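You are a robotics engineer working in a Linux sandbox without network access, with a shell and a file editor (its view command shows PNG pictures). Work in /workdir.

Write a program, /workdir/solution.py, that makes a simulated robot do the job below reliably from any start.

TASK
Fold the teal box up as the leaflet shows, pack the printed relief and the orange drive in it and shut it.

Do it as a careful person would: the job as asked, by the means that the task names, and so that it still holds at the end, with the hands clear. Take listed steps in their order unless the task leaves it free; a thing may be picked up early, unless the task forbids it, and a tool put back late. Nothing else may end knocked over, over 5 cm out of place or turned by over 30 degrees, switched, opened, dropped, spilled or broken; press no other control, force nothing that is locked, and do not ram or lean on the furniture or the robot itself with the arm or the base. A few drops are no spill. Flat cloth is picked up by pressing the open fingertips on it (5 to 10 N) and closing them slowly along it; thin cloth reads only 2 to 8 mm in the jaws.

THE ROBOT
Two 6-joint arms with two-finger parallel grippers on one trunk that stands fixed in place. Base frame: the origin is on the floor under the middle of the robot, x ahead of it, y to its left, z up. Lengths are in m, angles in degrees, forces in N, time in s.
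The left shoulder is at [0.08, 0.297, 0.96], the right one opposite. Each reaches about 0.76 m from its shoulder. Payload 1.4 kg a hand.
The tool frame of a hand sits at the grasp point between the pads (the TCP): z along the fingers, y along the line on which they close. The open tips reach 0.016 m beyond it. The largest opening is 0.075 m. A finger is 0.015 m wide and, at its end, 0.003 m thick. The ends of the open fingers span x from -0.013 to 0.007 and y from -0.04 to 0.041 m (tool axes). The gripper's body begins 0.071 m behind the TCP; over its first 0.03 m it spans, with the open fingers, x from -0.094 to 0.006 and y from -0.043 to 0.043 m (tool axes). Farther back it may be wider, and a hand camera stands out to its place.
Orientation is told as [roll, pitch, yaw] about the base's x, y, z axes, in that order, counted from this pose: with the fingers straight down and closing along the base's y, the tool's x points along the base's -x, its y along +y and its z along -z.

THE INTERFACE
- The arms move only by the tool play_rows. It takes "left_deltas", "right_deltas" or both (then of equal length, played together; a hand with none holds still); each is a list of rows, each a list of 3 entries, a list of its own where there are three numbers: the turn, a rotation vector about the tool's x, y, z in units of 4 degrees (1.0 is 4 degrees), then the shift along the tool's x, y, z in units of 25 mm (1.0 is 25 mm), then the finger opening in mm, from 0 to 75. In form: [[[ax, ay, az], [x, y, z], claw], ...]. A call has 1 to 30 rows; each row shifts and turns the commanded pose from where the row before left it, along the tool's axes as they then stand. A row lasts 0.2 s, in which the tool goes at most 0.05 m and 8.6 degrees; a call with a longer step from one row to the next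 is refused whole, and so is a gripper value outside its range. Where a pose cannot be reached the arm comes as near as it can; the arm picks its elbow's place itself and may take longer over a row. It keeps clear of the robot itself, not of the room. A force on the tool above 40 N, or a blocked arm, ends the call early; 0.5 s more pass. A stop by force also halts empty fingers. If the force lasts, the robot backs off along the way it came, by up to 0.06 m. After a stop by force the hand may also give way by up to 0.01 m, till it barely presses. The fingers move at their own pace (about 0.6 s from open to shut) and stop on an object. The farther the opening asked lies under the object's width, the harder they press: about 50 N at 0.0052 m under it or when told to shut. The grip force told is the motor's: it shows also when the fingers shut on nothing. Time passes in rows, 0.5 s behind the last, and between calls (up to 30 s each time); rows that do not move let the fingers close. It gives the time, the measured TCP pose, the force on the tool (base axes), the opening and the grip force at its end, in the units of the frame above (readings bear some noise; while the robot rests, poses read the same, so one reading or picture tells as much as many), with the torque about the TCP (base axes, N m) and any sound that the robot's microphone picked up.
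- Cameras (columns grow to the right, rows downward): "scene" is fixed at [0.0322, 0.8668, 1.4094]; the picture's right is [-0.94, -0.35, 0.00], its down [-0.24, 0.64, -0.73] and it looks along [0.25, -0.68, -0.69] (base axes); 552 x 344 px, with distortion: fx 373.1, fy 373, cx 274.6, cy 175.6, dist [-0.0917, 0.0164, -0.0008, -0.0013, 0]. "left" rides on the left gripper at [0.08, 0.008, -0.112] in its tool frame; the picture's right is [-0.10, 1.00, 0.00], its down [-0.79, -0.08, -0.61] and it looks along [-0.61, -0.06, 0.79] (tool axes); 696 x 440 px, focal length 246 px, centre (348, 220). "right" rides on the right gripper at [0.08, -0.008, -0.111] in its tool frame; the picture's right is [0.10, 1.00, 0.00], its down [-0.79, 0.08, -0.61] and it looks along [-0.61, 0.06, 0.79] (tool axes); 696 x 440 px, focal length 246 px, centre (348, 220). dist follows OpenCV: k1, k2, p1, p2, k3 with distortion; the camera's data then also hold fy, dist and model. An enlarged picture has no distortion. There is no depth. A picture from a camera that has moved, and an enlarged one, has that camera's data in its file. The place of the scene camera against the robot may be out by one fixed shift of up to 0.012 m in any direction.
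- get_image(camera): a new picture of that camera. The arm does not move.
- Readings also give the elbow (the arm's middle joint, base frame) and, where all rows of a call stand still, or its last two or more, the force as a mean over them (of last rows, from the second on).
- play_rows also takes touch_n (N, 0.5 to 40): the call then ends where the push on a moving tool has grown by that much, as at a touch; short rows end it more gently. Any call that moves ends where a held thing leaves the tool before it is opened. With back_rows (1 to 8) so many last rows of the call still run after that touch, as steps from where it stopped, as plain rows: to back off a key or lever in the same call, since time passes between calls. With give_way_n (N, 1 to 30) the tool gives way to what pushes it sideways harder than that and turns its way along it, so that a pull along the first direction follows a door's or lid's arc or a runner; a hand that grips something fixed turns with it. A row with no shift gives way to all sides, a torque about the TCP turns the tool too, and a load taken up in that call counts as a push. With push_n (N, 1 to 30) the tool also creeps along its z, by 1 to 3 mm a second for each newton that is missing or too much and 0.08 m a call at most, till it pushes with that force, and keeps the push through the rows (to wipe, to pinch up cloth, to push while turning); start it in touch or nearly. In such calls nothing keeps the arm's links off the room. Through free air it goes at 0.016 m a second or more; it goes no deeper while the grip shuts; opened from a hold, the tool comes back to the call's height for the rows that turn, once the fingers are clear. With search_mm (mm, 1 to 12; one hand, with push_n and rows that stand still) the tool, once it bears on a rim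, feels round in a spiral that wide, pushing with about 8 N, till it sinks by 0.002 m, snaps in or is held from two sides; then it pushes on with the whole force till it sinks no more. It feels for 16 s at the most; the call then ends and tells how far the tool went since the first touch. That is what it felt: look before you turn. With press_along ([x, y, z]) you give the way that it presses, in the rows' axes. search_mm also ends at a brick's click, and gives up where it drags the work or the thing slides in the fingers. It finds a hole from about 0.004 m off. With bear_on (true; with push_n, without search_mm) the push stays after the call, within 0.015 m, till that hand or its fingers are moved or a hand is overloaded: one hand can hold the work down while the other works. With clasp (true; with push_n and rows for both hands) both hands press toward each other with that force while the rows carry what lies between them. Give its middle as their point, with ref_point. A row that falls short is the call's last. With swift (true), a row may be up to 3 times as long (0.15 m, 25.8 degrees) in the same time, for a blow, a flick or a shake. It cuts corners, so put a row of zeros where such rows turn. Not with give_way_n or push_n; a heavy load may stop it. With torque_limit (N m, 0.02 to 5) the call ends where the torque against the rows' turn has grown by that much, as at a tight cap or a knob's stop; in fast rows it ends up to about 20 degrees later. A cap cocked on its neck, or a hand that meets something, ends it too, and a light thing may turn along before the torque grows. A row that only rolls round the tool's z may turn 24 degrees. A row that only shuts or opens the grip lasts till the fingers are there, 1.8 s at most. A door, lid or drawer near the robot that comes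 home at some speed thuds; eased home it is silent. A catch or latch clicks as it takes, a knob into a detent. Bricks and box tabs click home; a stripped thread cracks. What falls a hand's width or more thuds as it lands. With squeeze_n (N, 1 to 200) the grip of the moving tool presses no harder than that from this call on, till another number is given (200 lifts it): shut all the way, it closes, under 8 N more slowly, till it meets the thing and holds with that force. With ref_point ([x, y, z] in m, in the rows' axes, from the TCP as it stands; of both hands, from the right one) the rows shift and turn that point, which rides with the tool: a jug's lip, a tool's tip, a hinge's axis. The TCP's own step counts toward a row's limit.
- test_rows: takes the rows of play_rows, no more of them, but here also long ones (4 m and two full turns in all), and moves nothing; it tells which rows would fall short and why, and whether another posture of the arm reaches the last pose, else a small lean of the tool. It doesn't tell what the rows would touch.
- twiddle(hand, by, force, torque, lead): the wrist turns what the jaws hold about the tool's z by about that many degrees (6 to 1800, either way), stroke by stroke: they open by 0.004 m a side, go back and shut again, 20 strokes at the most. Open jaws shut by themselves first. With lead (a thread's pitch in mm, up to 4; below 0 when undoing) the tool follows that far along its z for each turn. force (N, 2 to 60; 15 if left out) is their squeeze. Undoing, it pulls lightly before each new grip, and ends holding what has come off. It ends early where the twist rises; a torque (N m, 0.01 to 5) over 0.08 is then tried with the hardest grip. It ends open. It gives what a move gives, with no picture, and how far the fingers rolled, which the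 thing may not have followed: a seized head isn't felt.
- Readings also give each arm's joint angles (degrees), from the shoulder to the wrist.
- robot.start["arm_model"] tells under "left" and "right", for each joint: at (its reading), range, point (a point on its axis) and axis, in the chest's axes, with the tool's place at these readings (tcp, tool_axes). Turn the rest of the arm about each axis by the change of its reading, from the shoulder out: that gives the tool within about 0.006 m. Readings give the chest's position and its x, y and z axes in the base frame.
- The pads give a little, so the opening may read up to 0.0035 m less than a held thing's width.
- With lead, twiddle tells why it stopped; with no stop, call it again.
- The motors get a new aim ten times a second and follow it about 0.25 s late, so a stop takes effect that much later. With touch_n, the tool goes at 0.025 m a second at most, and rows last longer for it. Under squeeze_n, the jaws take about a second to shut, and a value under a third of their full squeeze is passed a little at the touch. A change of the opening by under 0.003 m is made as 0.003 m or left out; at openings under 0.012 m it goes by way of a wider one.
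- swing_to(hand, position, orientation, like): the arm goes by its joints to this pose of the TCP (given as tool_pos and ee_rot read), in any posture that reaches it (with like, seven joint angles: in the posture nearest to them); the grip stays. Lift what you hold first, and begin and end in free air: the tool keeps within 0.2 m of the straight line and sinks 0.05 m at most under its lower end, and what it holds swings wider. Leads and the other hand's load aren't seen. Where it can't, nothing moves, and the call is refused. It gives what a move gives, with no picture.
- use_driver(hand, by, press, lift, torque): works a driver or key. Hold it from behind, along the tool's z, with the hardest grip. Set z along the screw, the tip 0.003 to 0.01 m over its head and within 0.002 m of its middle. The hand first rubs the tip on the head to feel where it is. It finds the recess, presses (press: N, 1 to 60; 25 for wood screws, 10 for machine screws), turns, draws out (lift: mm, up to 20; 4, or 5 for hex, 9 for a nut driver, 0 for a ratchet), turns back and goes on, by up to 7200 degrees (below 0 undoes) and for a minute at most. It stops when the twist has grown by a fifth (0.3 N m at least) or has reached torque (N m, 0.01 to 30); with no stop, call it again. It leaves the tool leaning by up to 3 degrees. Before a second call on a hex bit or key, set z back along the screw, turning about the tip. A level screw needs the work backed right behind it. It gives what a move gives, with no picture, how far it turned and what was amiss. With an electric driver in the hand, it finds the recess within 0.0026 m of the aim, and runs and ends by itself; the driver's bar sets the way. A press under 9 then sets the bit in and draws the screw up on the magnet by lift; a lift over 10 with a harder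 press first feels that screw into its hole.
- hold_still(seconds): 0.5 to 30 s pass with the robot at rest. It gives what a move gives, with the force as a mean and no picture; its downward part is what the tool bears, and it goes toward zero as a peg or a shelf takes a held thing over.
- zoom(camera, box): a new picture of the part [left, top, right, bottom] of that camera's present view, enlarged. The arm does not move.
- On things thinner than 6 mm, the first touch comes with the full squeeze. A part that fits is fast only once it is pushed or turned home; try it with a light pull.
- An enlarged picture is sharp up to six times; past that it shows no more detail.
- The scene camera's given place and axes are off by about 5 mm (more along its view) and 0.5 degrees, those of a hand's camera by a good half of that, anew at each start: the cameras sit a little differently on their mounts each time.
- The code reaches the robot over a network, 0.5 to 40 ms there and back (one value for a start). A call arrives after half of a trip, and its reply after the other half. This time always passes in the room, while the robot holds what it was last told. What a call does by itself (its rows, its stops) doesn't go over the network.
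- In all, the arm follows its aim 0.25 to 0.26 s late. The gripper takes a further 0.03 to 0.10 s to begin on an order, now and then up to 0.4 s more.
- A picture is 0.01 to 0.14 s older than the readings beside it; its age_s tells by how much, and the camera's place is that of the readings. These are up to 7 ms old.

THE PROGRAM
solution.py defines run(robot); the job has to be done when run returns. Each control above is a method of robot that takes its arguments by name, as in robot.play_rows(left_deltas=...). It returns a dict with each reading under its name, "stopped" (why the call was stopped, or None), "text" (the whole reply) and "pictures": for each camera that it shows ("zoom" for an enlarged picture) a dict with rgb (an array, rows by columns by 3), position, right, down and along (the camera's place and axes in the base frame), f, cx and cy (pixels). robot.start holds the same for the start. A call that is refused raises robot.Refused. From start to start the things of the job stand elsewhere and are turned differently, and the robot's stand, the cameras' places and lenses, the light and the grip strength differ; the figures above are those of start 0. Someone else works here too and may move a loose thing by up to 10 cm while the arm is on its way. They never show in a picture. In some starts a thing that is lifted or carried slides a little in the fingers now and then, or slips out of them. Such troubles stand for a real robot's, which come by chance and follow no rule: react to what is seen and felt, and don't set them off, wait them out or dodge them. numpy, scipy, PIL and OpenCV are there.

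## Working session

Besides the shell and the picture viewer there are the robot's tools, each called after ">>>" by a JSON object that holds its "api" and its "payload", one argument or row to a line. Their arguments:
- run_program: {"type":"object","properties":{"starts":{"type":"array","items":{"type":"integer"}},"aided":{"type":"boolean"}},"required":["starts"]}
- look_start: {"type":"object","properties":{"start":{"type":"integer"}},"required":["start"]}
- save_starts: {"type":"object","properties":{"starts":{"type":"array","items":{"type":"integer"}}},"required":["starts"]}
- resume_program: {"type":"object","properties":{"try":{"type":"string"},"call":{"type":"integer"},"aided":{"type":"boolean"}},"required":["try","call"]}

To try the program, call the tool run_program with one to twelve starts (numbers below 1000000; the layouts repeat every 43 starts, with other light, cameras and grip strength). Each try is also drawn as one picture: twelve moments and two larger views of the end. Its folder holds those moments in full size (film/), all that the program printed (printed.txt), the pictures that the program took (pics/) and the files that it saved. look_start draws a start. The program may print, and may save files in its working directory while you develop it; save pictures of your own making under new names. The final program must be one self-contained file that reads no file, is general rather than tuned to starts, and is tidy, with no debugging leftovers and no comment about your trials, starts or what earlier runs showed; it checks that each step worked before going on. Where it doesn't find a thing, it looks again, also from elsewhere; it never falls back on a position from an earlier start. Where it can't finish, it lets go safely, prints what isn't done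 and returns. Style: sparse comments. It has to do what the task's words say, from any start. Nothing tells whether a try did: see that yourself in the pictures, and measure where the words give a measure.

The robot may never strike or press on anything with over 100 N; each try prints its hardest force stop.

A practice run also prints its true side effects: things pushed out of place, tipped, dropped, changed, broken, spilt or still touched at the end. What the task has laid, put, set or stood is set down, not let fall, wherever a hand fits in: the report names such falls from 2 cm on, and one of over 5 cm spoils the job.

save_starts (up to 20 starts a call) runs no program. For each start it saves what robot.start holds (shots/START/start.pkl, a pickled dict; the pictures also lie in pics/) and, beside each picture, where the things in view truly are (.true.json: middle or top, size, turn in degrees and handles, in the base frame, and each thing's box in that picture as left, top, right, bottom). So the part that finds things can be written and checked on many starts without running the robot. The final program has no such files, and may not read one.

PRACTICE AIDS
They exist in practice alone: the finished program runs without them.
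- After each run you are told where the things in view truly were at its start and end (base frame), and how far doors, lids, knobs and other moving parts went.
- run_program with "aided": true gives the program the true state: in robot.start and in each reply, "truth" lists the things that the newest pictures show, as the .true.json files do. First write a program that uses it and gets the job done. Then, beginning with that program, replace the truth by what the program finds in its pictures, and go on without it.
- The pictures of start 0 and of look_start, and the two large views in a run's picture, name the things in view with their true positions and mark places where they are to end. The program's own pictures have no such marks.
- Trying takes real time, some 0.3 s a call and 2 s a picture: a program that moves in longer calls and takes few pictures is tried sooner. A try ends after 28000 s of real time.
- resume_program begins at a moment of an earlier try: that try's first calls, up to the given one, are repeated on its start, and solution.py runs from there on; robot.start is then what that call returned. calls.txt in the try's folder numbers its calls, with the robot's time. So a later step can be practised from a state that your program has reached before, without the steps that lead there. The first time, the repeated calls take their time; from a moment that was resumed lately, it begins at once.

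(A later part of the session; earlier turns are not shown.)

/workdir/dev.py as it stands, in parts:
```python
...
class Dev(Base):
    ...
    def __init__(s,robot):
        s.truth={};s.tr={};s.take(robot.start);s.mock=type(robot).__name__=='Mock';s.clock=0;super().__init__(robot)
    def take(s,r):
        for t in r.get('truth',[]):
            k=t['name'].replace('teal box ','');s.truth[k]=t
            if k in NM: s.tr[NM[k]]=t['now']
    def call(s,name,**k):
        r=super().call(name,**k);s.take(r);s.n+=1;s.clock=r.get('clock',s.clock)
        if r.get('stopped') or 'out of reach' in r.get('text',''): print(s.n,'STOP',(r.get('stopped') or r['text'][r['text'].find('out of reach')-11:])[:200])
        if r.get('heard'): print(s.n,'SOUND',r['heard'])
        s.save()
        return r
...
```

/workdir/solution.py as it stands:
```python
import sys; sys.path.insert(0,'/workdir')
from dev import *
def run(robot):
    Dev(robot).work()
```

```bash
cd /workdir; cat src/d_eyes.py src/e_things.py src/f_stage.py
```

```text
from c_arm import *


class Watcher(Mover):
    """Keeps the box's place and hinge angles up to date from the hand cameras."""

    def __init__(self, robot):
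        super().__init__(robot)
        self.box, self.angles, self.ground, self.views = None, {}, None, []

    def picture(self, arm, data=None):
        pic = Picture(data or self.call('get_image', camera=arm.hand)['pictures'][arm.hand])
        for part in arm.shape(arm.opening):
            pic.hide(inv(arm.TIP) @ arm.mount, part)
        if self.ground is None:
            self.views.append((pic, arm, arm.bent()))
        return pic

    def look(self, arm, *scans, span=15):
        """Each scan is (hinge, low, high) or a list of options for hinges that may have moved far."""
        scans = [[{s[0]: a} for a in np.arange(s[1], s[2] + 1, 3)] if isinstance(s, tuple) else s for s in scans]
        for span in (span, 40, 120):
            pic = self.picture(arm)
            eye = arm.eye()
            fit = CARD.track(pic, inv(self.box) @ eye, self.angles, scans, span)
            if fit['count'] >= 35 and fit['share'] >= (0.45 if fit['count'] > 90 else 0.55):
                break
        else:
            raise Trouble('the box is not where it was expected')
        seen = eye @ inv(fit['T'])
        self.box = planar(*flat(seen))
        arm.fix = self.box @ inv(seen)
        arm.goal = arm.tip(arm.meant)
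        self.angles = {k: max(a, 0) for k, a in fit['angles'].items()}
        return fit

    def facing(self, arm, p, lean=0, turn=0, roll=0):
        """A pose with the fingers down at p, leaning away from the arm's foot."""
        return pose(p, rot(Z, arm.bearing(p)) @ rpy(roll, -lean, 0) @ rot(Z, turn))

    def park(self, arm):
        self.travel(arm, self.facing(arm, np.array([290, 430 * arm.side, TABLE + 190])), 75)

    def sight(self, arm, yaws, pic=None):
        """Finds the flat blank anywhere in this hand's picture."""
        pic = pic or self.picture(arm)
        fits = [CARD.refine(pic, inv(B) @ arm.eye(), {}, {}, (16, 12, 9, 6, 4, 3, 2, 2), (40, 40, 30, 5, 5, 8))
                for B in CARD.search(pic, arm.eye(), yaws)]
        return max((f for f in fits if f['count'] > 70 and f['share'] > 0.7), key=lambda f: f['count'], default=None)

    def find_box(self):
        arm = self.left
        yaws, spots = np.arange(-180, 180, 4), [(420, 220), (330, 30), (340, 360), (340, 190)]
        fit = self.sight(arm, yaws, self.picture(arm, self.robot.start['pictures'][arm.hand]))
        self.picture(self.right, self.robot.start['pictures']['right'])
        while not fit:
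            if not spots:
                raise Trouble('the flat box is not to be seen')
            self.travel(arm, pose([*spots.pop(), TABLE + 260], rpy(0, -8, 0)), 75)
            fit = self.sight(arm, yaws)
        self.box = planar(*flat(arm.eye() @ inv(fit['T'])))
        return [(arm.bent(), fit)]

    def calibrate(self, arm, views):
        """Finds the arm's joint and camera errors from views of the flat blank."""
        spots = apply(self.box, [[0, v, 0] for v in range(-60, 200, 20)])
        spot = spots[norm(spots[:, :2] - [380, 170 * arm.side], axis=1).argmin()]
        foot, known = arm.pivots[0] * [1, 1, 0], self.box
        out = unit(spot * [1, 1, 0] - foot)
        for back, height, lean, turn, roll in ((50, 150, 8, 0, 0), (120, 160, 5, 55, 0), (80, 105, 20, 20, -25),
                                               (80, 105, 20, -20, 25), (120, 125, 12, -55, 0)):
            for r in np.arange(min((spot - foot) @ out - back, 370 / max(out[0], 0.8)), 150, -10):
                T = self.facing(arm, foot + r * out + (TABLE + height) * Z, lean, turn, roll)
                if arm.margin(T) > 6:
                    self.travel(arm, T, 75)
                    fit = self.sight(arm, flat(self.box)[2] + np.arange(-12, 13, 3))
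                    if fit:
                        views.append((arm.bent(), fit))
                        known = self.adjust(arm, views, known)
                    break
        if len(views) < 3:
            raise Trouble('the %s hand cannot see the box' % arm.hand)
        if arm is self.left:
            self.box = planar(*flat(known))
        arm.base = self.box @ inv(known)
        arm.goal = arm.tip(arm.meant)

    def adjust(self, arm, views, box):
        """Fits the arm's errors and the box's place, as this arm would read it, to the views."""
        spread = np.array([1, 1, 1, 2.5, 2.5, 2.5, 2, 2, 3, 0.25, 0.25, 0.25, 99, 99, 3, 0.4, 0.4, 99])
        level = planar(*flat(box))
        roots = [np.linalg.cholesky(fit['H'] + 1e-6 * np.eye(6)).T / np.sqrt(fit['count']) / 0.2 for _, fit in views]

        def residuals(x):
            into = inv(level @ shift(x[12:]))
            misfit = [root @ unshift(into @ arm.eye(q, x[:12]) @ inv(fit['T'])) for root, (q, fit) in zip(roots, views)]
            return np.r_[np.ravel(misfit), x / spread]

        x = least_squares(residuals, np.r_[arm.error, np.zeros(6)], loss='soft_l1', f_scale=3).x
        arm.error = x[:12]
        arm.goal = arm.tip(arm.meant)
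        return level @ shift(x[12:])

    def angle(self, *names):
        return sum(self.angles.get(name, 0) for name in names)


class Crease:
    """Hand poses in the plane across a crease: s runs outward from it, z up from the table."""

    def __init__(self, job, arm, at, way, flip, lean=0):
        self.job, self.arm, self.origin, self.way = job, arm, np.r_[at, 0.0], np.r_[way, 0.0]
        self.flip, self.lean = flip, lean

    def tips(self, s, z, roll, gap, force=(0, 0), outer=False, shut=None):
        """Puts the inner (or outer) fingertip at s, z; a positive roll lifts the outer one."""
        across = self.way * cos(roll) + Z * sin(roll)
        R = frame(self.way * sin(roll) - Z * cos(roll), self.flip * np.cross(Z, self.way)) @ rot(Y, -self.lean)
        half = -gap / 2 if outer else gap / 2
        T = self.job.box @ pose(self.origin + s * self.way + z * Z + half * across, R)
        push = self.job.box[:3, :3] @ (force[0] * self.way + force[1] * Z)
        return aim(T, gap if shut is None else shut, push, -half * np.sign(R[:, 1] @ across))

    def where(self):
        """Measured (s, z) of the inner and the outer fingertip."""
        T = inv(self.job.box) @ self.arm.tip()
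        half = T[:3, 1] * np.sign(T[:3, 1] @ self.way) * self.arm.opening / 2
        return (T[:3, 3] - self.origin + [-half, half]) @ np.c_[self.way, Z]
from d_eyes import *


class Handler(Watcher):
    """Finds, shifts and carries the things to pack."""

    def __init__(self, robot):
        super().__init__(robot)
        self.things = [Thing('relief', (118, 52, 20)), Thing('drive', (95, 52, 18))]
        self.held = None

    def note(self, *words):
        pass

    def lift(self, arm, height, gap=None):
        self.go(arm, aim(arm.goal, gap), raised(arm.goal, max(TABLE + height - arm.goal[2, 3], 1)))

    def lookouts(self):
        spots = ((330, -210, 0, 0), (400, -130, 22, -35), (390, -260, 22, 35), (290, -60, -6, 0), (290, -340, -6, 0),
                 (370, 60, 15, 0), (470, -200, 30, 0))
        return [self.facing(self.right, np.array([x, y, TABLE + 200]), lean, turn) for x, y, lean, turn in spots]

    def spy(self, thing, pic, eye, share=0.9):
        """Looks for the thing in one picture; true if it was seen clearly."""
        x, y = Ground.GRID[..., 0], Ground.GRID[..., 1]
        found = thing.find(pic, eye, (x > self.ground.edge) & (y > self.ground.end) & (x < 820) & (self.ground.field > -30))
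        if found and (found[1] > share or thing.pose is None):
            thing.pose = found[2]
        self.note(None, thing, found)
        return bool(found) and found[1] > share and norm((found[2] - eye)[:3, 3]) < 520

    def search(self, things):
        arm, missing = self.right, list(things)
        self.lift(arm, 150, 75)
        for T in self.lookouts():
            if missing:
                self.travel(arm, T, 75)
                pic = self.picture(arm)
                missing = [thing for thing in missing if not self.spy(thing, pic, arm.eye())]
        for thing in missing:
            if thing.pose is None:
                raise Trouble('the %s is not to be seen' % thing.name)

    def survey(self):
        """Maps the table and finds the things on it."""
        for T in self.lookouts()[:2]:
            self.travel(self.right, T, 75)
            self.picture(self.right)
        views, self.views = [(pic, arm.eye(q)) for pic, arm, q in self.views], []
        self.ground = Ground(views, self.box)
        self.search([thing for thing in self.things if not any(self.spy(thing, *view) for view in views[:-3:-1])])

    def locate(self, thing):
        """Takes a close look at the thing, and searches for it if it has gone."""
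        arm = self.right
        for attempt in range(3):
            p = thing.pose[:3, 3]
            out = unit((p - arm.pivots[0]) * [1, 1, 0])
            views = [self.facing(arm, p - back * out + 130 * Z, lean, 25 * attempt)
                     for back, lean in ((0, 0), (-30, -8), (40, 12), (90, 25), (140, 35), (200, 40))]
            self.lift(arm, 110, 75)
            self.travel(arm, next((T for T in views if arm.margin(T) > 5), views[-1]), 75)
            if self.spy(thing, self.picture(arm), arm.eye(), 0.75):
                return
            thing.pose = None
            self.search([thing])
        raise Trouble('the %s is not to be made out' % thing.name)

    def card(self, B=None):
        return apply(self.box if B is None else B, CARD.place(CARD.frames(self.angles), slice(None, None, 3)))

    def others(self, thing):
        return np.vstack([apply(other.pose, other.points) for other in self.things if other is not thing])

    def fits(self, thing, T, gap):
        """Whether the right hand has room at this pose."""
        arm, card = self.right, self.card()
        near = np.vstack([self.others(thing), card[card[:, 2] > TABLE + 8]])
        hand = apply(T, np.vstack(arm.shape(gap) + [[80, 0, -128]]))
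        return arm.clearance(T, gap, near) > 2 and self.ground.room(hand) > 8 and hand[-1, 2] > TABLE + 45

    def grip(self, P, lean):
        return P @ pose([4 * sin(lean), 0, 6.5 + 4 * sin(lean)], rpy(0, -lean, 0))

    def grips(self, P, lean):
        """The reachable ones of the two ways to hold a thing across its width."""
        options = [self.grip(P @ pose(R=rot(Z, turn)), lean) for turn in (0, 180)]
        return [T for T in options if self.right.margin(T, raised(T, 65), T @ pose(-60 * Z)) > 7]

    def carry(self, thing, targets, leans, height):
        """Brings the thing to the first target that can be reached. None if there is none."""
        picks = [(lean, T, gap) for gap in (75, 63) for lean in leans for T in self.grips(thing.pose, lean) if self.fits(thing, T, gap)]
        plan = next(((*pick, G) for Q in targets for pick in picks for G in self.grips(Q, pick[0]) if self.fits(thing, G, 52)), None)
        if plan is None:
            return None
        lean, T, gap, G = plan
        if self.take(thing, T, gap, lean):
            self.bring(G, lean, height)
            thing.pose = G @ inv(self.grip(np.eye(4), lean))
            self.put(G)
        return True

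    def take(self, thing, T, gap, lean):
        arm, before = self.right, thing.pose
        self.travel(arm, raised(T @ pose(-60 * Z), 35), 75)
        self.go(arm, T @ pose(-60 * Z))
        if not self.spy(thing, self.picture(arm), arm.eye(), 0.55):
            return False
        dx, dy, yaw = flat(thing.pose) - flat(before)
        if np.hypot(dx, dy) > 20 or abs(wrap(yaw, 180)) > 15:
            return False
        T = pose(thing.pose[:3, 3], rot(Z, wrap(yaw, 180))) @ pose(-before[:3, 3]) @ T
        self.go(arm, aim(T @ pose(-32 * Z), gap))
        self.settle(arm)
        self.go(arm, T, T, pace=7)
        if arm.miss()[2] < 6:
            self.go(arm, aim(T, 55), *[aim(T, 40)] * 5, squeeze_n=40)
            if 45 < arm.opening < 56:
                self.held = T, lean
                return True
        self.go(arm, *[aim(T, gap)] * 3, T @ pose(-60 * Z))
        return False

    def bring(self, G, lean, height):
        """Carries the held thing level and low to above G."""
        arm, tilt = self.right, rpy(0, -lean, 0)
        self.go(arm, raised(arm.goal, max(G[2, 3] + height - arm.goal[2, 3], 1)), pace=15)
        way = [pose([*P[:2, 3], G[2, 3] + height], rot(Z, atan2(-P[0, 1], P[1, 1])) @ tilt) for P in self.route(arm, raised(G, height))]
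        self.go(arm, *way, pace=25)
        self.settle(arm)
        if not 45 < arm.opening < 56:
            raise Trouble('a thing slipped from the fingers')

    def put(self, G):
        arm = self.right
        self.go(arm, raised(G, 12), pace=10)
        if arm.miss()[2] > 9:
            raise Trouble('a thing met something on its way down')
        self.go(arm, raised(G, -3), raised(G, -3), pace=4)
        self.held = None
        self.go(arm, *[aim(raised(G, -1), 58)] * 4, raised(G, 25), pace=8)
        self.go(arm, raised(G, 70), aim(raised(G, 100), 75))

    def slide(self, arm, path, gap, press):
        """Presses on something with the fingertips and takes it along. Gives the move that they made."""
        T, G = path[0], path[-1]
        self.travel(arm, raised(T, 75), gap)
        self.go(arm, raised(T, 10))
        self.settle(arm, 3)
        self.go(arm, raised(T, -3), aim(T, gap, -press * Z), pace=4)
        before = arm.tip()
        pulls = [0.35 * press * unit((B - A)[:3, 3] + 1e-6) * min(norm((B - A)[:3, 3]) / 4, 1) - press * Z for A, B in zip(path, path[1:])]
        self.go(arm, *[aim(P, gap, f) for P, f in zip(path, pulls[:1] + pulls)], aim(G, gap, -press * Z))
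        move = arm.tip() @ inv(before)
        self.go(arm, G, raised(G, 110))
        return move

    def pull(self, thing, targets):
        """Slides a thing that can't be gripped where it lies."""
        arm, P = self.right, thing.pose

        def swept(Q):
            return min(thing.distance(pose(p, P[:3, :3]), self.others(thing)) for p in np.linspace(P, Q, 12)[2:, :3, 3])

        for Q in sorted(targets[:40], key=lambda Q: swept(Q) < 3)[:4]:
            for lean, turn in ((0, 0), (20, 0), (32, 90), (32, -90), (45, 90), (45, -90), (56, 90), (56, -90)):
                T = self.facing(arm, P[:3, 3] + (thing.size[2] + 2 * sin(lean)) * Z, lean, turn)
                steps = np.linspace(0, 1, int(norm((Q - P)[:3, 3]) / 12) + 2)
                path = [self.facing(arm, T[:3, 3] + t * (Q - P)[:3, 3], lean, turn) for t in steps]
                if arm.margin(*[aim(K, 0, -7 * Z) for K in (T, path[-1])], raised(T, 75)) > 6 and self.fits(thing, T, 0):
                    self.slide(arm, path, 0, 7)
                    thing.pose = pose(Q[:3, 3], P[:3, :3])
                    return
        raise Trouble('the %s is out of reach' % thing.name)

    def in_way(self, thing, P, boxes, spare=0):
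        """Whether a thing at P would hinder the box on its way through these poses, or the work at the last."""
        u, v, _ = np.abs(apply(inv(boxes[-1]), apply(P, thing.points))).T - spare
        if 'inner' not in self.angles and ((u < 138) & (v < 200) | (u < 55) & (v < 238)).any():
            return True
        gaps = [thing.distance(P, self.card(B)) for B in boxes]
        return min(gaps) < (spare or min(gaps[0], 3) - 4)

    def shelves(self, thing, boxes):
        """Free places on the table from which the thing can be packed, the handiest first."""
        places = sorted(corners(range(310, 520, 20), range(-400, -40, 20), (90, 50, 130)),
                        key=lambda p: norm((p - [400, -190, 90]) * [1, 1, 0.7]))
        found, others = [], self.others(thing)
        for Q in (planar(*p) for p in places):
            P = apply(Q, thing.corners)
            if (min(self.ground.room(P) - 15, self.ground.support(P), thing.distance(Q, others) - 18) > 12
                    and not self.in_way(thing, Q, boxes, 12) and self.grips(Q, 30)):
                found.append(Q)
            if len(found) == 25:
                break
        return found

    def shift_aside(self, thing, boxes):
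        targets = self.shelves(thing, boxes)
        if not targets:
            raise Trouble('there is no room for the %s' % thing.name)
        if not self.carry(thing, targets, (10, 0, 20, 30, 38), 58 if self.angles else 36):
            self.pull(thing, targets)
        self.locate(thing)

    def clear(self, boxes):
        for thing in sorted(self.things, key=lambda thing: thing.pose[0, 3]):
            if self.in_way(thing, thing.pose, boxes):
                self.park(self.left)
                self.locate(thing)
                for _ in range(4):
                    if self.in_way(thing, thing.pose, boxes):
                        self.shift_aside(thing, boxes)
from e_things import *


class Stager(Handler):
    """Slides the box to where a step can be done. A need is a hand, its key poses, and spots that it lands on."""

    def slacks(self, B, needs):
        x, y, yaw = flat(B)
        yield min(32 - abs(y - 140), 3 * (12 - abs(yaw)))
        yield min(self.ground.room(self.card(B)) - 4, self.ground.support(apply(B, corners((-60,), (-87, 130), (0,)))))
        for _, _, spots in needs:
            yield min(self.ground.room(apply(B, spots)), self.ground.support(apply(B, spots)))
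        for arm, way, _ in needs:
            for point in way:
                yield arm.margin(moved(B @ inv(self.box), point))

    def best_place(self, needs):
        best = (-np.inf, None)
        places = corners(range(335, 450, 10), (140, 122, 158), (0, 4, -4, 8, -8))
        for B in (planar(*p) for p in sorted(places, key=lambda p: norm((p - [388, 140, 0]) * [1, 2.5, 9]))):
            least = np.inf
            for slack in self.slacks(B, needs):
                least = min(least, slack)
                if least <= best[0] + 1:
                    break
            else:
                best = (least, B)
            if best[0] >= 12:
                break
        return best

    def stage(self, *needs, within=None):
        """Meets the first need, and if it can the later ones too."""
        if not within and min(self.slacks(self.box, needs[:1])) > 0:
            return
        for count in sorted({len(needs), min(len(needs), 2), 1}, reverse=True):
            slack, goal = self.best_place(needs[:count])
            if slack > 6:
                break
        for attempt in range(7):
            off = flat(goal) - flat(self.box)
            near = np.abs([off[0], off[1] / 2, 3 * wrap(off[2])]).max() < (within or 20) + 2 * attempt
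            if near and min(self.slacks(self.box, needs[:count])) > min(slack - 5, 0) - attempt / 2:
                return
            self.drag(goal)
        raise Trouble('the box does not slide into place')

    def drag(self, goal, press=11):
        """Slides the box toward the goal with the left hand's open fingertips."""
        arm, hub = self.left, np.array([0, 108.0, 3])
        turn = wrap(flat(goal)[2] - flat(self.box)[2])
        start, end = apply(self.box, hub), apply(goal, hub)
        if abs(turn) > 60:
            turn, end = self.turnabout(start, end, turn)

        def carried(t):
            B = planar(*(start + t * (end - start))[:2], flat(self.box)[2] + t * turn)
            return B @ pose(-hub * [1, 1, 0])

        steps = np.linspace(0, 1, int(max(norm(end - start) / 10, abs(turn) / 4)) + 3)
        boxes = [carried(t) for t in steps]
        self.clear(boxes[::len(boxes) // 10 + 1] + [boxes[-1], goal])
        self.park(self.right)
        # On the narrow back wall the table resists a turn least.
        options = [self.box @ pose(hub, rpy(0, -lean, yaw)) for lean in (0, 10) for yaw in (90, -90)[:1 if self.angles else 2]]
        options += [self.facing(arm, apply(self.box, [0, v, 3]), lean) for lean in (0, 12, 24, 36, 48) for v in (0, 180, 240)]
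        for T in options:
            path = [B @ inv(self.box) @ T for B in boxes]
            if arm.margin(*[aim(P, 0, -press * Z) for P in path[::len(path) // 6 + 1] + path[-1:]], raised(T, 75)) > 6:
                self.box = planar(*flat(self.slide(arm, path, 75, press) @ self.box))
                self.travel(arm, self.facing(arm, apply(self.box, [0, 60, 130])), 75)
                self.look(arm, span=120 if abs(turn) > 15 else 25)
                return
        raise Trouble('the box is out of reach')

    def turnabout(self, start, end, turn):
        """A box that lies the wrong way round first goes where it has room, then its short end swings past the far side."""
        hubs = corners(range(460, 290, -10), (end[1], end[1] - 20, end[1] + 20), (TABLE + 3,))
        hub = max(hubs, key=lambda p: min(self.ground.room(p[None]) - 235, 10) - abs(p[0] - max(end[0], self.ground.edge + 130)) / 20)
        if norm(hub - start) > 25 or self.ground.room(start[None]) < 230:
            return 0, hub
        return turn % 360, start
```

```bash
cd /workdir; cat src/g_fold.py src/h_front.py
```

```text
from f_stage import *


def ray(a):
    return np.array([cos(a), sin(a)])


class Folder(Stager):
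    """The hand moves that bend the card."""

    def pin(self, arm, u, v, press, lean=35, roll=0, z=3):
        """Holds the card down with the shut fingertips."""
        options = [self.facing(arm, apply(self.box, [u, v, z]), lean + k, 0, -roll * arm.side) for k in (0, -5, 5, -10, 10, -15, 15, -20)]
        T = next((T for T in options if arm.margin(aim(T, 0, -press * Z), raised(T, 90)) > 4), options[0])
        self.travel(arm, raised(T, 90), 0)
        self.go(arm, raised(T, 10))
        self.settle(arm, 3)
        self.go(arm, raised(T, -3), aim(T, 0, -press * Z), pace=4)

    def land(self, c, d, roll, height):
        self.go(c.arm, c.tips(-d, height, roll, 75))
        self.settle(c.arm)
        self.go(c.arm, c.tips(-d, 7, roll, 75), pace=9)

    def pinch(self, c, length, angle, end, seconds, press=22, top=28):
        """Bends a flap further: one tip bears on the box, the other pad catches the edge, the hand rolls."""
        arm, fresh, origin = c.arm, angle < 7, c.origin
        d, start = min(69 - length * cos(angle), 44), -3.2 if fresh else -1
        gap = d + length * cos(angle) + 1.5 * sin(angle)

        def bear(roll, gap, shut=None, force=press):
            return c.tips(-d, 3, roll, gap, (0, -force), shut=shut)

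        self.land(c, d, start, length * sin(angle) + 12)
        self.go(arm, bear(start, 75, force=0), bear(start, 75, force=5), bear(start, 75),
                *[bear(start, gap, gap - (12 if fresh else 8))] * 4, pace=2, squeeze_n=14 if fresh else 5)
        self.note(c, 'sq')
        c.origin = origin + (c.where()[0] + [d, -3]) @ [c.way, Z]
        lever = d if fresh else d + np.clip(arm.opening - gap, -6, 6)
        height = 0 if fresh else length * sin(angle) - 1.5 - 1.5 * cos(angle) + arm.opening * sin(1)
        way = []
        for roll in (-2.8, -2.4, -2, -1.6, -1.2, -0.6, 0, 2, 7, 14, 21, top) if fresh else (*np.linspace(2, top, 9), top):
            rise = min(lever * sin(max(roll, 0)) + height + 1.5 * cos(roll), 0.9 * length)
            gap = lever * cos(roll) + np.sqrt(length ** 2 - rise ** 2) + 1.5 * sin(angle) - 1 - 2.5 * roll / top
            way.append(bear(roll, min(gap, arm.opening), gap - (9 if fresh else 0)))
        self.go(arm, *way, squeeze_n=14)
        self.note(c, 'roll')
        if rise > 0.82 * length:
            last = (lever * sin(end) + 1.5) / sin(end - top) - 2
            self.go(arm, *[bear(top, g) for g in np.linspace(gap, min(last, gap), 7)], squeeze_n=20)
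            self.note(c, 'over')
            self.hold(seconds)
        elif not fresh:
            self.hold(3)
        gap = arm.opening
        self.go(arm, bear(top, min(gap + 10, 75), min(gap + 20, 75), 12), bear(top, min(gap + 20, 75), min(gap + 35, 75), 10),
                bear(top - 4, 65, 70, 8), bear(top / 2, 75, 75, 6), c.tips(-d, 4, 7, 75, (0, -2)), c.tips(-d, 12, 0, 75))
        c.origin = origin

    def overfold(self, c, length, angle, end, seconds, press=18):
        """Closes the jaws over a standing flap, to lay it in past the upright."""
        edge = length * cos(angle) + 1.5
        d = min(68 - edge, 56)

        def bear(roll, gap, force=press):
            return c.tips(-d, 3, roll, gap, (0, -force))

        self.land(c, d, 0, length + 10)
        self.go(c.arm, bear(0, 75, 0), bear(0, 75), pace=2, squeeze_n=30)
        path = []
        for a in np.linspace(93, end, int((end - 93) / 7) + 2):
            s, z = 0.72 * length * ray(a) + 1.5 * ray(a - 90) + [d, -1.5]
            roll = min(a - 88, 28, atan2(z, s))
            path.append((roll, (d * sin(a) + 1.5 + 1.5 * cos(a)) / sin(a - roll)))
        self.go(c.arm, *[bear(0, gap) for gap in np.arange(d + edge, d + 3, -5)], *[bear(*k) for k in path])
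        self.note(c, 'overfold')
        self.hold(seconds)
        self.go(c.arm, *[bear(roll, gap + 6, 10) for roll, gap in path[:2:-2]], bear(8, 70, 8), c.tips(-d, 8, 0, 75))

    def crease(self, name):
        """The crease of a flap that one hand can raise, and the flap's length."""
        s = -1 if name[-1] == '-' else 1
        at, way, flip, length = {'side': ([81.5 * s, 30], [s, 0], s, 41.8), 'wing': ([77.1 * s, 221], [s, 0], -s, 33.5),
                                 'flap': ([0, 292.5], [0, 1], 1, 32)}[name[:4]]
        return Crease(self, self.left, at, way, flip), length

    def flap_need(self, name):
        c, length = self.crease(name)
        way = [c.tips(length - 69, 3, -3, 75, (0, -22)), c.tips(-44, 3, 28, 50, (0, -22))]
        return c.arm, way, c.origin + (length + 14) * c.way + np.outer([-15, 15], np.cross(Z, c.way))

    def raise_flap(self, name, wanted, enough, end, seconds):
        """Bends a flap again and again until it stays up."""
        (c, length), folds = self.crease(name), 0
        self.angles.setdefault(name, 0)
        self.lift(c.arm, 70)
        self.travel(c.arm, c.tips(-45, 75, 0, 75))
        self.look(c.arm, (name, 0, 110))
        for _ in range(11):
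            angle = self.angles[name]
            if angle >= (enough if folds else wanted) or folds == 4:
                break
            if angle < 48:
                self.pinch(c, length, angle, min(end, 135), seconds)
            else:
                self.overfold(c, length, angle, min(end + 4 * folds * (end > 150), 170), min(seconds * (1 + folds), 25))
                folds += 1
            self.go(c.arm, raised(c.arm.goal, 45), c.tips(-45, 75, 0, 75))
            self.look(c.arm, (name, 0, 110))
        if self.angles[name] < enough - 4:
            raise Trouble('the %s does not stay up' % name.strip('+-'))

    def push_ear(self, arm, su, sv, angle, end, seconds, r=36):
        """Sweeps an ear inward with the shut fingers."""
        side, v = self.angle('side+' if su > 0 else 'side-'), sv * Y
        up, inward = su * cos(side) * X + sin(side) * Z, cos(side) * Z - su * sin(side) * X
        hinge = np.array([81.5 * su, 83.2 * sv, 1.5]) + 14 * up

        def at(a, lean, back=0):
            p = apply(self.box, hinge + r * (cos(a) * v + sin(a) * inward) + (6 + back) * (sin(a) * v - cos(a) * inward))
            return self.facing(arm, p, lean, -np.clip(wrap(sv * 90 + flat(self.box)[2] - arm.bearing(p)), -104, 104))

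        lean = next((k for k in (0, 8, 16, 24, 32) if arm.margin(*[at(a, k) for a in (angle, 90, end)]) > 5), 40)
        start = at(angle, lean, 16 + 34 * cos(angle) * max(su * (inv(self.box) @ at(0, lean))[0, 0], 0))
        self.travel(arm, raised(start, 60), 0)
        self.go(arm, start)
        self.settle(arm, 2.5)
        self.go(arm, *[at(a, lean) for a in np.linspace(angle, end, int((end - angle) / 10) + 2)])
        self.note(None, 'ear %d' % lean)
        self.hold(seconds)
        self.go(arm, *[at(a, lean) for a in np.linspace(end, 60, 6)], raised(at(60, lean), 85))

    def fold_ears(self, sv, wanted, end, seconds):
        arm = self.left if sv > 0 else self.right
        helper, names = self.other(arm), [('back ear' if sv > 0 else 'front ear') + k for k in '+-']
        self.lift(arm, 120)
        self.park(arm)
        self.pin(helper, 0, -105 * sv, 12)
        for su, name in zip((1, -1), names):
            for attempt in range(3):
                if self.angle(name) < wanted:
                    self.push_ear(arm, su, sv, self.angle(name), min(end + 5 * attempt, 170), seconds * (1 + attempt))
                    self.look(arm, (name, 0, 120))
        self.lift(helper, 100)
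        if min(map(self.angle, names)) < wanted - 8:
            raise Trouble('an ear does not stay in')
from g_fold import *


def combinations(**ranges):
    return [dict(zip(ranges, values)) for values in itertools.product(*ranges.values())]


def on_front(front, top, inner, r, off=0):
    """A point of the inner wall, r from its hinge, across the front crease."""
    return [0, 1.5] + 42.9 * ray(front) + 6.8 * ray(front + top) + r * ray(front + top + inner) + off * ray(front + top + inner - 90)


class Builder(Folder):
    """Raises the front wall and rolls the inner wall over the ears."""

    def front_need(self, lean=12):
        c = Crease(self, self.right, [0, -86.6], [0, -1], -1, lean)
        way = [c.tips(-45, 72, -35, 52), c.tips(-7, 10, 0, 10, (0, -20)), c.tips(-7, 80, 0, 0), c.tips(105, 4, -45, 0)]
        return c.arm, way, corners((-15, 15), (-190,), (0,))

    def poke(self, c, length=90):
        """Catches the flat edge on a fingertip and lifts it."""
        def tip(s, z, force=(0, 0)):
            return c.tips(s, z, -12, 25, force, outer=True)

        self.go(c.arm, tip(length + 15, 60), tip(length + 9, 9))
        self.settle(c.arm)
        self.go(c.arm, tip(length + 7, 0.5), tip(length + 6, 0.5, (-1, -4)), tip(length, 0.5, (-4, -4)),
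                *[tip(length, 0.5, (-10, -4))] * 2, pace=3)
        self.note(c, 'edge')
        self.go(c.arm, *[tip((length - t / 10) * cos(t), 0.5 + length * sin(t), 2 * ray(t + 90) - 7 * ray(t))
                         for t in (2, 5, 10, 15, 20, 25, 30)], pace=9)
        self.note(c, 'arc')
        self.hold(2)
        self.go(c.arm, tip(82, 52), tip(110, 70), c.tips(85, 95, -35, 52), pace=15)

    def rise(self, c):
        """Gets the shut fingers under the lifted edge and swings the wall up."""
        s, z = on_front(*map(self.angle, ('front', 'top', 'inner')), 40.3)
        first = max(s - min(z - 3, 22), 40)

        def tip(p, force=(0, 0)):
            return c.tips(*p, -45, 0, force)

        self.go(c.arm, tip((max(s, 65) + 30, 70)), tip((max(s, 65) + 25, 40)), tip((max(s, 65) + 15, 4)))
        self.settle(c.arm)
        self.go(c.arm, tip((first, 4)), *[tip([0, 1.5] + np.interp(t, [10, 45, 90], [first, min(first, 60), 40]) * ray(t), 2 * ray(t + 90))
                                         for t in (10, 20, 30, 40, 50, 60, 70, 80, 92)], pace=8)
        self.note(c, 'rise')
        self.hold(3)
        self.go(c.arm, tip((30, 35)), tip((60, 40)), tip((85, 60)), c.tips(85, 95, -35, 52))

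    def roll_over(self, c):
        """Presses the inner wall down on the ears, rocks them home, and pinches the two walls together."""
        arm = c.arm
        self.go(arm, c.tips(62, 70, -35, 52))
        self.settle(arm)
        self.go(arm, c.tips(20, 72, -35, 52), c.tips(-15, 72, -35, 52, (-2, 0)), pace=10)
        self.note(c, 'a')
        self.go(arm, c.tips(-32, 62, -35, 52, (-3, -2)), c.tips(-42, 46, -35, 52, (-3, -5)), pace=6)
        self.note(c, 'c')
        self.angles.update({'front ear+': 103, 'front ear-': 103})
        self.look(arm, combinations(front=range(68, 104, 4), top=range(30, 100, 12), inner=(15,)))
        upright = c.where()[0, 0] + 0.75 * (self.angle('front') - 90)
        for out in (9, 0, 9, 0, 9, 1):
            way, lead = 1 if out > 4 else -1, 0
            for attempt in range(5):
                s, z = c.where()[0]
                if attempt and (upright + out - s) * way < 1.5:
                    break
                lead += (upright + out - s) * (attempt > 0)
                self.go(arm, c.tips(upright + out + lead, z - 2, -35, 54, (2 if way > 0 else -5, -6)), pace=5)
            self.note(c, 'rock')
        r, foot, way = -c.where()[0, 0] - 6, np.array([2, 12]), []
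        for slope in (195, 205, 215, 230, 240, 250, 260, 270):
            span = foot - on_front(89, 85, slope - 174, r, 1.5)
            way.append(c.tips(*foot, min(atan2(span[1], span[0]), 0), norm(span), (-2, -np.interp(slope, [195, 240], [8, 6])), outer=True))
        self.go(arm, *way, pace=5, squeeze_n=35)
        self.go(arm, *[c.tips(*foot, 0, 9.8, (-1.5, -4), outer=True, shut=4)] * 4)
        self.note(c, 'clamp')
        self.go(arm, c.tips(-8, 12, 0, 9.8), *[c.tips(-18, 12, 0, 30)] * 3, c.tips(-18, 70, 0, 30), c.tips(20, 100, -20, 52))

    def seat(self, c):
        """Presses on the wall's top, so that the tabs click into their slots."""
        self.go(c.arm, *[c.tips(-6.5, 62, 0, 0)] * 2, c.tips(-6.5, 53, 0, 0))
        self.settle(c.arm)
        self.go(c.arm, *[c.tips(-6.5, 44, 0, 0, (0, -force)) for force in (0, 4, 8, 14, 20, 20)], pace=3)
        self.note(c, 'seat')
        self.go(c.arm, c.tips(-6.5, 46, 0, 0), c.tips(-6.5, 75, 0, 0), c.tips(20, 100, -20, 52))

    def fold_front(self):
        arm, hinges = self.right, ('front', 'top', 'inner')
        lean = next((k for k in (0, 6, 12) if arm.margin(*self.front_need(k)[1]) > 10), 18)
        c = Crease(self, arm, [0, -86.6], [0, -1], -1, lean)
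        self.lift(arm, 100)
        self.travel(arm, c.tips(85, 95, -35, 52))
        self.lift(self.left, 100)
        self.pin(self.left, 0, 70, 16, 18, 24)
        anywhere = combinations(front=range(0, 96, 6), top=range(0, 110, 12), inner=(0, 25, 60, 95))
        options, clicks = anywhere if 'front' in self.angles else [dict.fromkeys(hinges, 0)], self.clicks
        for _ in range(12):
            self.look(arm, options)
            front, top, inner = map(self.angle, hinges)
            if front > 80 and top + inner > 150:
                if self.clicks > clicks and top > 70:
                    self.lift(self.left, 100)
                    return
                self.seat(c)
            elif front > 33:
                self.roll_over(c)
                self.angles.update({'front ear+': 90, 'front ear-': 90, 'side+': 88, 'side-': 88})
                options = anywhere + combinations(front=(90,), top=(75, 85), inner=(95, 105))
            elif on_front(front, top, inner, 40.3)[1] > 11:
                self.rise(c)
                options = combinations(front=range(8, 66, 4), top=range(0, 80, 8), inner=(inner,))
            else:
                self.poke(c)
                options = combinations(front=range(0, 40, 3), top=range(0, 60, 6), inner=(0,))
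        raise Trouble('the front wall does not lock')
```

```bash
cd /workdir; cat src/i_lid.py src/j_job.py mock2.py
```

```text
from h_front import *


def on_lid(back, lid, r, off=1.5):
    """A point of the lid, r from its hinge and `off` outside its middle, across the back crease."""
    return [0, 1.5] + 43 * ray(back) + r * ray(back + lid) + off * ray(back + lid - 90)


def ahead(p):
    """The same point across the front crease."""
    return np.array([-p[0] - 173.3, p[1]])


class Closer(Builder):
    """Swings the lid over and tucks its flap in."""

    def lid_needs(self):
        back, front = Crease(self, self.left, [42, 86.7], [0, 1], 1), Crease(self, self.right, [-18, -86.6], [0, -1], -1, 20)
        middle = corners((0,), (0,), (0,))
        return ((self.left, [back.tips(215, 30, -36, 0), back.tips(-116, 107, -36, 0)], middle),
                (self.right, [front.tips(-46, 110, 2, 65), front.tips(-20, 46, 0, 25, (0, -10))], middle))

    def steady(self):
        """Holds the box by its front wall, leaning out of the flap's way."""
        c = Crease(self, self.right, [-18, -86.6], [0, -1], -1, 10)
        self.lift(c.arm, 100)
        self.travel(c.arm, c.tips(60, 110, -35, 52))
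        self.look(c.arm)
        self.go(c.arm, c.tips(-5, 70, -35, 0), c.tips(-5, 54, -35, 0))
        self.settle(c.arm)
        self.go(c.arm, *[c.tips(-5, 43, -35, 0, (0, -force)) for force in (0, 0, 2, 5, 10)], pace=4)
        self.note(c, 'steady')

    def raise_lid(self):
        """Lifts the lid by its flap until it stays off the table."""
        c, flap = Crease(self, self.left, [0, 86.7], [0, 1], 1), self.angle('flap')

        def grip(t, r, gap, shut=None):
            roll = t + flap - 90
            return c.tips(*(on_lid(0.85 * t, 0.15 * t, 162.8, 0) + r * ray(t + flap) - gap / 2 * ray(roll)), roll, gap, shut=shut)

        self.travel(c.arm, grip(0, 85, 26))
        self.go(c.arm, grip(0, 42, 26))
        self.settle(c.arm)
        self.go(c.arm, grip(0, 16, 26), pace=12)
        self.go(c.arm, *[grip(0, 16, 3, 0)] * 4, squeeze_n=12)
        self.note(c, 'grip')
        self.go(c.arm, *[grip(t, 16, 3, 0) for t in (5, 10, 20, 30, 40, 50, 58, 65, 50, 40, 28)], pace=19)
        self.go(c.arm, *[grip(28, 16, 30)] * 3, grip(28, 55, 30), c.tips(190, 170, -10, 30))

    def swing_lid(self):
        """Pushes the lid over from behind, until the wings are between the sides."""
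        c = Crease(self, self.left, [42, 86.7], [0, 1], 1)

        def behind(back, lid):
            return c.tips(*(on_lid(back, lid, 164, 4) - 30 * ray(max(back + lid, 59))), -36, 0)

        self.go(c.arm, c.tips(235, 150, -15, 0), c.tips(245, 70, -28, 0), c.tips(215, 30, -36, 0), behind(13, 0))
        self.go(c.arm, *[behind(*k) for k in ((22, 2), (30, 4), (42, 7), (54, 9), (66, 11), (78, 12), (90, 14), (91, 25), (91, 35))], pace=15)
        self.note(c, 'upright')
        self.go(c.arm, *[behind(91, lid) for lid in (45, 55, 63)], pace=15)
        self.note(c, 'swung')
        self.angles.update({'back': 91, 'lid': 63})

    def tuck(self):
        """The right hand takes the lid over and bends the flap in; the left one backs the box."""
        c, stop = Crease(self, self.right, [-18, -86.6], [0, -1], -1, 20), Crease(self, self.left, [-18, 86.7], [0, 1], 1)
        arm = c.arm

        def on(lid, up, roll, gap, force=0):
            return c.tips(*ahead(on_lid(90.5, lid, 141, 1.5 + up)), roll, gap, (0, -force))

        def astride(slope, flap, force=0):
            knee = on_lid(90.5, slope - 90.5, 162.8, 0)
            inner = ahead(knee - 22 * ray(slope) + 5.5 * ray(slope - 90))
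            span = ahead(knee + 22 * ray(slope + flap) + 2.5 * ray(slope + flap - 90)) - inner
            return c.tips(*inner, atan2(span[1], span[0]), norm(span), -force * ray(180 - slope))

        lid = min(self.angle('back', 'lid') - 91, 66)
        self.go(arm, on(lid, 16, -18, 65))
        self.look(arm, ('lid', 45, 80), span=20)
        self.go(arm, on(lid, 16, -18, 65), on(68, 0, -18, 65), pace=10)
        self.note(c, 'take')
        self.go(stop.arm, raised(stop.arm.goal, 15), stop.tips(45, 100, -30, 0), stop.tips(35, 30, -12, 0), stop.tips(25, 6, -12, 0))
        self.settle(stop.arm)
        self.go(stop.arm, stop.tips(6, 5, -12, 0), stop.tips(6, -3, -12, 0), *[stop.tips(6, -2, -12, 0, (0, -k)) for k in (3, 8, 15)], pace=5)
        self.note(stop, 'stop')
        self.go(arm, on(68, 2, 2, 65))
        self.look(arm, ('lid', 60, 78))
        rest = bent = min(self.angle('flap'), 70)
        self.go(arm, on(68, 2, 2, 65), astride(159, rest - 12))
        for flap, force in ((102, 4), (108, 5.5), (114, 7), (120, 8.5)):
            self.go(arm, *[astride(160, a, force * (a - rest) / (flap - rest)) for a in np.linspace(bent, flap, int((flap - bent) / 7) + 2)],
                    *[astride(slope, flap, force) for slope in (160, 163, 166, 169, 171)], squeeze_n=30)
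            self.note(c, 'tuck')
            if arm.miss()[2] < 6:
                self.go(arm, on(81, 4, -30, 40), on(82, 3, -15, 36), on(90, 2, 0, 30, 2), *[on(90, 0, 0, 30, 8)] * 3, pace=6)
                self.note(c, 'pressed')
                self.hold(8)
                break
            self.go(arm, astride(166, flap, force), astride(160, flap, force))
            bent = flap
        else:
            self.go(arm, astride(159, rest - 12), on(68, 2, 2, 65))
        self.go(stop.arm, stop.tips(8, 0, -12, 0), stop.tips(16, 5, -12, 0), stop.tips(50, 60, -12, 0), stop.tips(90, 130, -12, 0))
        self.go(arm, arm.goal, raised(arm.goal, 30), on(55, 25, -10, 65), pace=10)

    def shut(self):
        left, right = self.arms
        for _ in range(5):
            slope = self.angle('back', 'lid')
            if slope > 174:
                return
            if slope < 125:
                self.steady()
                if slope < 10:
                    self.lift(left, 100)
                    self.travel(left, self.crease('flap')[0].tips(-45, 75, 0, 75))
                    self.look(left, ('flap', 30, 100))
                    self.raise_lid()
                    self.look(left, combinations(back=range(0, 45, 3), lid=(0, 6)))
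                    if self.angle('back', 'lid') < 10:
                        self.lift(right, 100)
                        continue
                self.swing_lid()
                out = -self.box[:3, 1]
                self.go(right, right.goal, *[pose(k * out + h * Z) @ right.goal for k, h in ((10, 8), (50, 30), (60, 90))])
            self.tuck()
            self.hold(3)
            self.look(right, combinations(back=(78, 84, 89), lid=range(45, 97, 3)))
        raise Trouble('the lid does not stay shut')
from i_lid import *


class Job(Closer):

    def prepare(self):
        views = self.find_box()
        self.park(self.right)
        self.calibrate(self.left, views)
        self.park(self.left)
        self.calibrate(self.right, [])
        self.survey()

    def fold_sides(self):
        names = ['side+', 'side-', 'wing+', 'wing-']
        for k, name in enumerate(names[:2]):
            if self.angle(name) < 72:
                self.stage(*map(self.flap_need, names[k:]), self.front_need(), within=None if self.angles else 10)
                self.park(self.right)
                self.raise_flap(name, 76, 72, 140, 15)

    def tuck_ears(self):
        self.stage(self.front_need())
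        self.fold_ears(1, 88, 163, 4)
        self.fold_ears(-1, 65, 145, 2)

    def build_front(self):
        self.lift(self.left, 120)
        self.park(self.left)
        self.search(self.things)
        self.clear([self.box])
        self.fold_front()

    def crease_lid(self):
        self.lift(self.right, 120)
        self.park(self.right)
        for name, *how in (('wing+', 88, 87, 161, 8), ('wing-', 88, 87, 163, 8), ('flap', 48, 48, 105, 2)):
            if self.angle(name) < how[0]:
                self.stage(self.flap_need(name), self.flap_need('wing-'), self.pack_need(), *self.lid_needs())
                self.raise_flap(name, *how)

    def slots(self):
        return [self.box @ pose([u, 2, 3], rot(Z, 90)) for u in (33, -33)]

    def pack_need(self):
        return self.right, [raised(self.grip(self.slots()[0], 35), h) for h in (0, 65)], corners((0,), (0,), (0,))

    def packed(self, thing):
        u, v, _ = np.abs(apply(inv(self.box), apply(thing.pose, thing.corners)) - [0, 2, 0]).max(0)
        return max(u, v) < 69

    def inspect(self):
        """Looks into the box from above."""
        arm = self.left
        self.lift(arm, 130)
        self.travel(arm, self.facing(arm, apply(self.box, [0, 25, 150]), -8), 75)
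        self.look(arm)
        pic, inside = self.picture(arm), norm(Ground.GRID - self.box[:3, 3], axis=2) < 75
        for thing in self.things:
            found = thing.find(pic, arm.eye(), inside, 3)
            self.note(None, thing, found)
            if found:
                thing.pose = found[2]
            elif self.packed(thing):
                thing.pose = None
        self.park(arm)
        self.search([thing for thing in self.things if thing.pose is None])

    def pack(self):
        self.stage(self.pack_need(), *self.lid_needs())
        self.inspect()
        for _ in range(12):
            loose = [thing for thing in self.things if not self.packed(thing)]
            if not loose:
                return
            thing = min(loose, key=lambda thing: thing.pose[0, 3])
            self.locate(thing)
            free = [Q for Q in self.slots() if thing.distance(Q, self.others(thing)) > 3]
            if self.carry(thing, free, (30, 35, 25, 40), 58):
                self.lift(self.right, 120)
                self.park(self.right)
                self.inspect()
            else:
                self.shift_aside(thing, [self.box])
        raise Trouble('the things are not in the box')

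    def recover(self):
        """Sets down what is held, and draws both hands back."""
        for arm in self.arms[::-1]:
            try:
                arm.goal = arm.tip(arm.meant)
                if arm is self.right and self.held and arm.opening > 45:
                    self.bring(*self.held, 62)
                    self.put(self.held[0])
                self.held = None
                self.go(arm, *[aim(arm.goal, min(arm.opening + 8, 75))] * 2, arm.goal @ pose(-55 * Z), pace=12)
                self.lift(arm, 150)
                self.park(arm)
            except Trouble as trouble:
                print('While drawing back:', trouble)

    def work(self):
        steps = [(self.prepare, 'find the box and the things'), (self.fold_sides, 'raise the sides'),
                 (self.tuck_ears, 'fold the ears in'), (self.build_front, 'roll the front wall over'),
                 (self.crease_lid, 'raise the wings and the flap'), (self.pack, 'pack the relief and the drive'),
                 (self.shut, 'shut the lid')]
        for k, (step, _) in enumerate(steps):
            for _ in range(4):
                try:
                    step()
                    break
                except Trouble as trouble:
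                    print('Trouble:', trouble)
                    self.recover()
            else:
                print('Not done:', '; '.join(words for _, words in steps[k:]))
                return
        for arm in self.arms:
            self.lift(arm, 130)
            self.park(arm)
        print('The box is folded, packed and shut.')


def run(robot):
    Job(robot).work()
from dev import *
import runpy
cur=[]
class Mock:
    class Refused(Exception): pass
    def __init__(s,st):
        s.start=pickle.load(open(f'/workdir/shots/{st}/start.pkl','rb'));T={}
        for c in ('scene','left','right'):
            for t in json.load(open(f'/workdir/shots/{st}/pics/000_{c}.true.json'))['things']: T[t['name']]=t
        s.start['truth']=list(T.values());s.A={h:Arm(s.start,h) for h in('left','right')};s.q={h:s.A[h].q for h in s.A};s.g={h:75 for h in s.A};s.t=0;s.pics=0
    def sync(s,b):
        for a in b.arms: s.q[a.hand]=a.sent.copy();s.g[a.hand]=a.gap
    def reply(s):
        r=dict(stopped=None,text='',clock=s.t,pictures={})
        for h,a in s.A.items():
            q=s.q[h]
            if cur and getattr(cur[0],h).wrench.any(): q=getattr(cur[0],h).meant
            T=a.chain(q)[0]
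            r.update({h+'_tool_pos':T[:3,3]/1000,h+'_ee_rot':Rotation.from_matrix(T[:3,:3]@np.diag([-1,1,-1])).as_euler('xyz',degrees=True),h+'_joint angles':np.insert(q,2,0),h+'_wrist_force':[0,0,0],h+'_torque':[0,0,0],h+'_finger_gap':s.g[h]/1000,h+'_grip_force':0})
        return r
    def play_rows(s,**k):
        for h,a in s.A.items():
            T=a.chain(s.q[h])[0]
            for w,d,g in k.get(h+'_deltas',[]):
                if norm(w)*4>8.6 or norm(d)>2: raise s.Refused('step')
                T=T@shift(np.r_[np.array(d)*25,np.array(w)*4]);s.g[h]=g;s.q[h]=a.inverse(T,s.q[h])[0];s.t+=.2
        s.t+=.5;return s.reply()
    def hold_still(s,seconds): s.t+=seconds;return s.reply()
    def get_image(s,camera): s.pics+=1;return dict(pictures={camera:s.start['pictures'][camera]})
    def zoom(s,camera,box): return dict(pictures={'zoom':s.start['pictures'][camera]})
    def look(s,b,arm,scans):
        s.pics+=1
        for sc in scans:
            if isinstance(sc,tuple): b.angles[sc[0]]=min(max(b.angle(sc[0])*1.5+25,sc[1]),sc[2],67 if sc[0]=='lid' else 61 if sc[0]=='flap' else 90)
            elif len(sc)>1: b.angles.update({k:np.percentile([o[k] for o in sc],55) for k in sc[0]})
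            else: b.angles.update(sc[0])
            if not isinstance(sc,tuple):
                if 'inner' in sc[0] and len(sc)>300: b.angles.update(front=90,top=85,inner=95);b.clicks+=1
                if 'back' in sc[0] and len(sc)>40: b.angles.update(back=89,lid=91)
        return dict(count=100,share=1,sd={k:1 for k in NM.values()})
def fake(m):
    from t8 import P
    T={t['name']:t for t in m.start['truth']};st=int(sys.argv[1])
    def find_box(s): s.box=P(T['teal box']);return [(s.left.bent(),s.sight(s.left,0))]
    def spy(s,thing,pic,eye,share=0):
        if thing.pose is None: thing.pose=P(T['printed relief' if thing.name=='relief' else 'orange drive'])
        return True
    def find(t,*a): return (1,1,t.pose) if a[2][tuple(np.int32((t.pose[:2,3]-Ground.CORNER)/5))] else None
    init=Ground.__init__
    def ground(g,views,box):
        sc=Picture(m.start['pictures']['scene']);init(g,[(sc,sc.T)],box);g.edge=min(g.edge,apply(box,np.vstack(CARD.outlines()))[:,0].min()-5);g.end=min(-350,min(T[k]['centre'][1]*1000-80 for k in('printed relief','orange drive')))
        g.field=np.where(Ground.GRID[...,0]<480,np.maximum(g.field,480-Ground.GRID[...,0]),g.field)
    slide=Dev.slide
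    def sl(s,arm,path,*a): slide(s,arm,path,*a);return path[-1]@inv(path[0])
    rd=Arm.read
    def read(a,r):
        rd(a,r)
        if a.hand=='right' and abs(a.opening-40)<.01: a.opening=50
    Dev.find_box=find_box;Dev.spy=spy;Thing.find=find;Ground.__init__=ground;Dev.slide=sl;Dev.adjust=lambda s,a,v,b:b;Arm.read=read
    pic=Picture(m.start['pictures']['left']);Dev.picture=lambda s,*a:s.views.append((pic,s.left,s.left.q)) or pic
if __name__=='__main__':
    m=Mock(int(sys.argv[1]));fake(m);lo={};cm=Arm.command;cl=Dev.call
    def call(s,*a,**k): cur[:]=[s];return cl(s,*a,**k)
    def command(a,T,gap,W):
        c=cm(a,T,gap,W)
        if cur:
            s=cur[0];fn=next((f.name for f in __import__('traceback').extract_stack()[::-1] if f.name not in('command','go','travel','resync','<listcomp>')),'')
            def put(k,v): lo[fn+k]=min(lo.get(fn+k,(999,)),(int(v),s.n,a.hand[0],*np.int32(T[:3,3]).tolist()))
            d=apart(s);w=a.chain(c[:6])[1][3:,0].min();mg=min(*(c[:6]-a.limits[0]),*(a.limits[1]-c[:6]));miss=a.joints(T,a.meant)[1]
            if d<25: put(' apart',d)
            if w<229: put(' wrist',w)
            if mg<.5: put(' limit j%d'%np.minimum(c[:6]-a.limits[0],a.limits[1]-c[:6]).argmin(),-miss)
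            elif miss>1: put(' miss',-miss)
        return c
    Arm.command=command;Dev.call=call;t0=time.time()
    try: runpy.run_path(sys.argv[2] if len(sys.argv)>2 else 'solution.py')['run'](m)
    finally: print('time %.0f pics %d cpu %.0f'%(m.t,m.pics,time.time()-t0),lo)
```

```bash
cd /workdir; sed -i 's/s.take(robot.start)/s.absorb(robot.start)/; s/def take(s,r):/def absorb(s,r):/; s/;s.take(r);/;s.absorb(r);/' dev.py; timeout 550 python3 mock2.py 13 2>&1 | cut -c1-200 | grep -v " in \[" | tail -70
```

```text
15 >> fold_sides t=33
15 >> drag [405. 140.   0.] t=33
24 >> drag [405. 140.   0.] t=52
33 >> drag [405. 140.   0.] t=69
42 >> drag [405. 140.   0.] t=86
51 >> drag [405. 140.   0.] t=103
61 >> raise_flap side+ t=120
83 >> raise_flap side- t=165
104 >> tuck_ears t=207
114 ear 0 
121 ear 0 
128 ear 0 
135 ear 0 
142 ear 0 
149 ear 0 
163 ear 8 
170 ear 8 
177 ear 8 
184 ear 0 
191 ear 0 
198 ear 0 
202 >> build_front t=412
214 >> poke t=429
221 >> rise t=440
227 >> roll_over t=451
246 >> crease_lid t=473
248 >> raise_flap wing+ t=478
270 >> raise_flap wing- t=524
292 >> raise_flap flap t=567
305 >> pack t=587
308 spy relief None
308 spy drive None
312 >> take relief [ 405.  -168.3  171. ] t=597
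321 >> put [438. 144. -90.] t=610
Trouble: the right hand cannot reach there
326 >> recover t=617
332 >> pack t=628
335 spy relief 1.00 1.00 [438. 142.  90.] [ 35. 310. -81.]
335 spy drive None
339 >> take drive [ 538.8 -240.8  114. ] t=639
349 >> put [372. 144. -90.] t=656
358 spy relief 1.00 1.00 [438. 142.  90.] [ 35. 310. -81.]
358 spy drive 1.00 1.00 [372. 142.  90.] [-166.  381.  -24.]
360 >> shut t=674
360 >> steady t=674
369 >> raise_lid t=685
377 >> swing_lid t=697
Trouble: the left hand cannot reach there
377 >> recover t=697
While drawing back: the left hand cannot reach there
380 >> shut t=704
380 >> steady t=704
386 >> swing_lid t=713
Trouble: the left hand cannot reach there
386 >> recover t=713
While drawing back: the left hand cannot reach there
389 >> shut t=720
389 >> steady t=720
395 >> swing_lid t=728
Trouble: the left hand cannot reach there
395 >> recover t=728
While drawing back: the left hand cannot reach there
398 >> shut t=735
398 >> steady t=735
404 >> swing_lid t=743
Trouble: the left hand cannot reach there
404 >> recover t=743
While drawing back: the left hand cannot reach there
Not done: shut the lid
time 750 pics 45 cpu 8 {'park limit j2': (-5, 326, 'r', 500, 31, 882), 'recover limit j2': (0, 326, 'r', 498, 29, 878), 'recover miss': (-2, 326, 'r', 493, 7, 928), 'lift limit j3': (-2, 327, 'r', 493
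```

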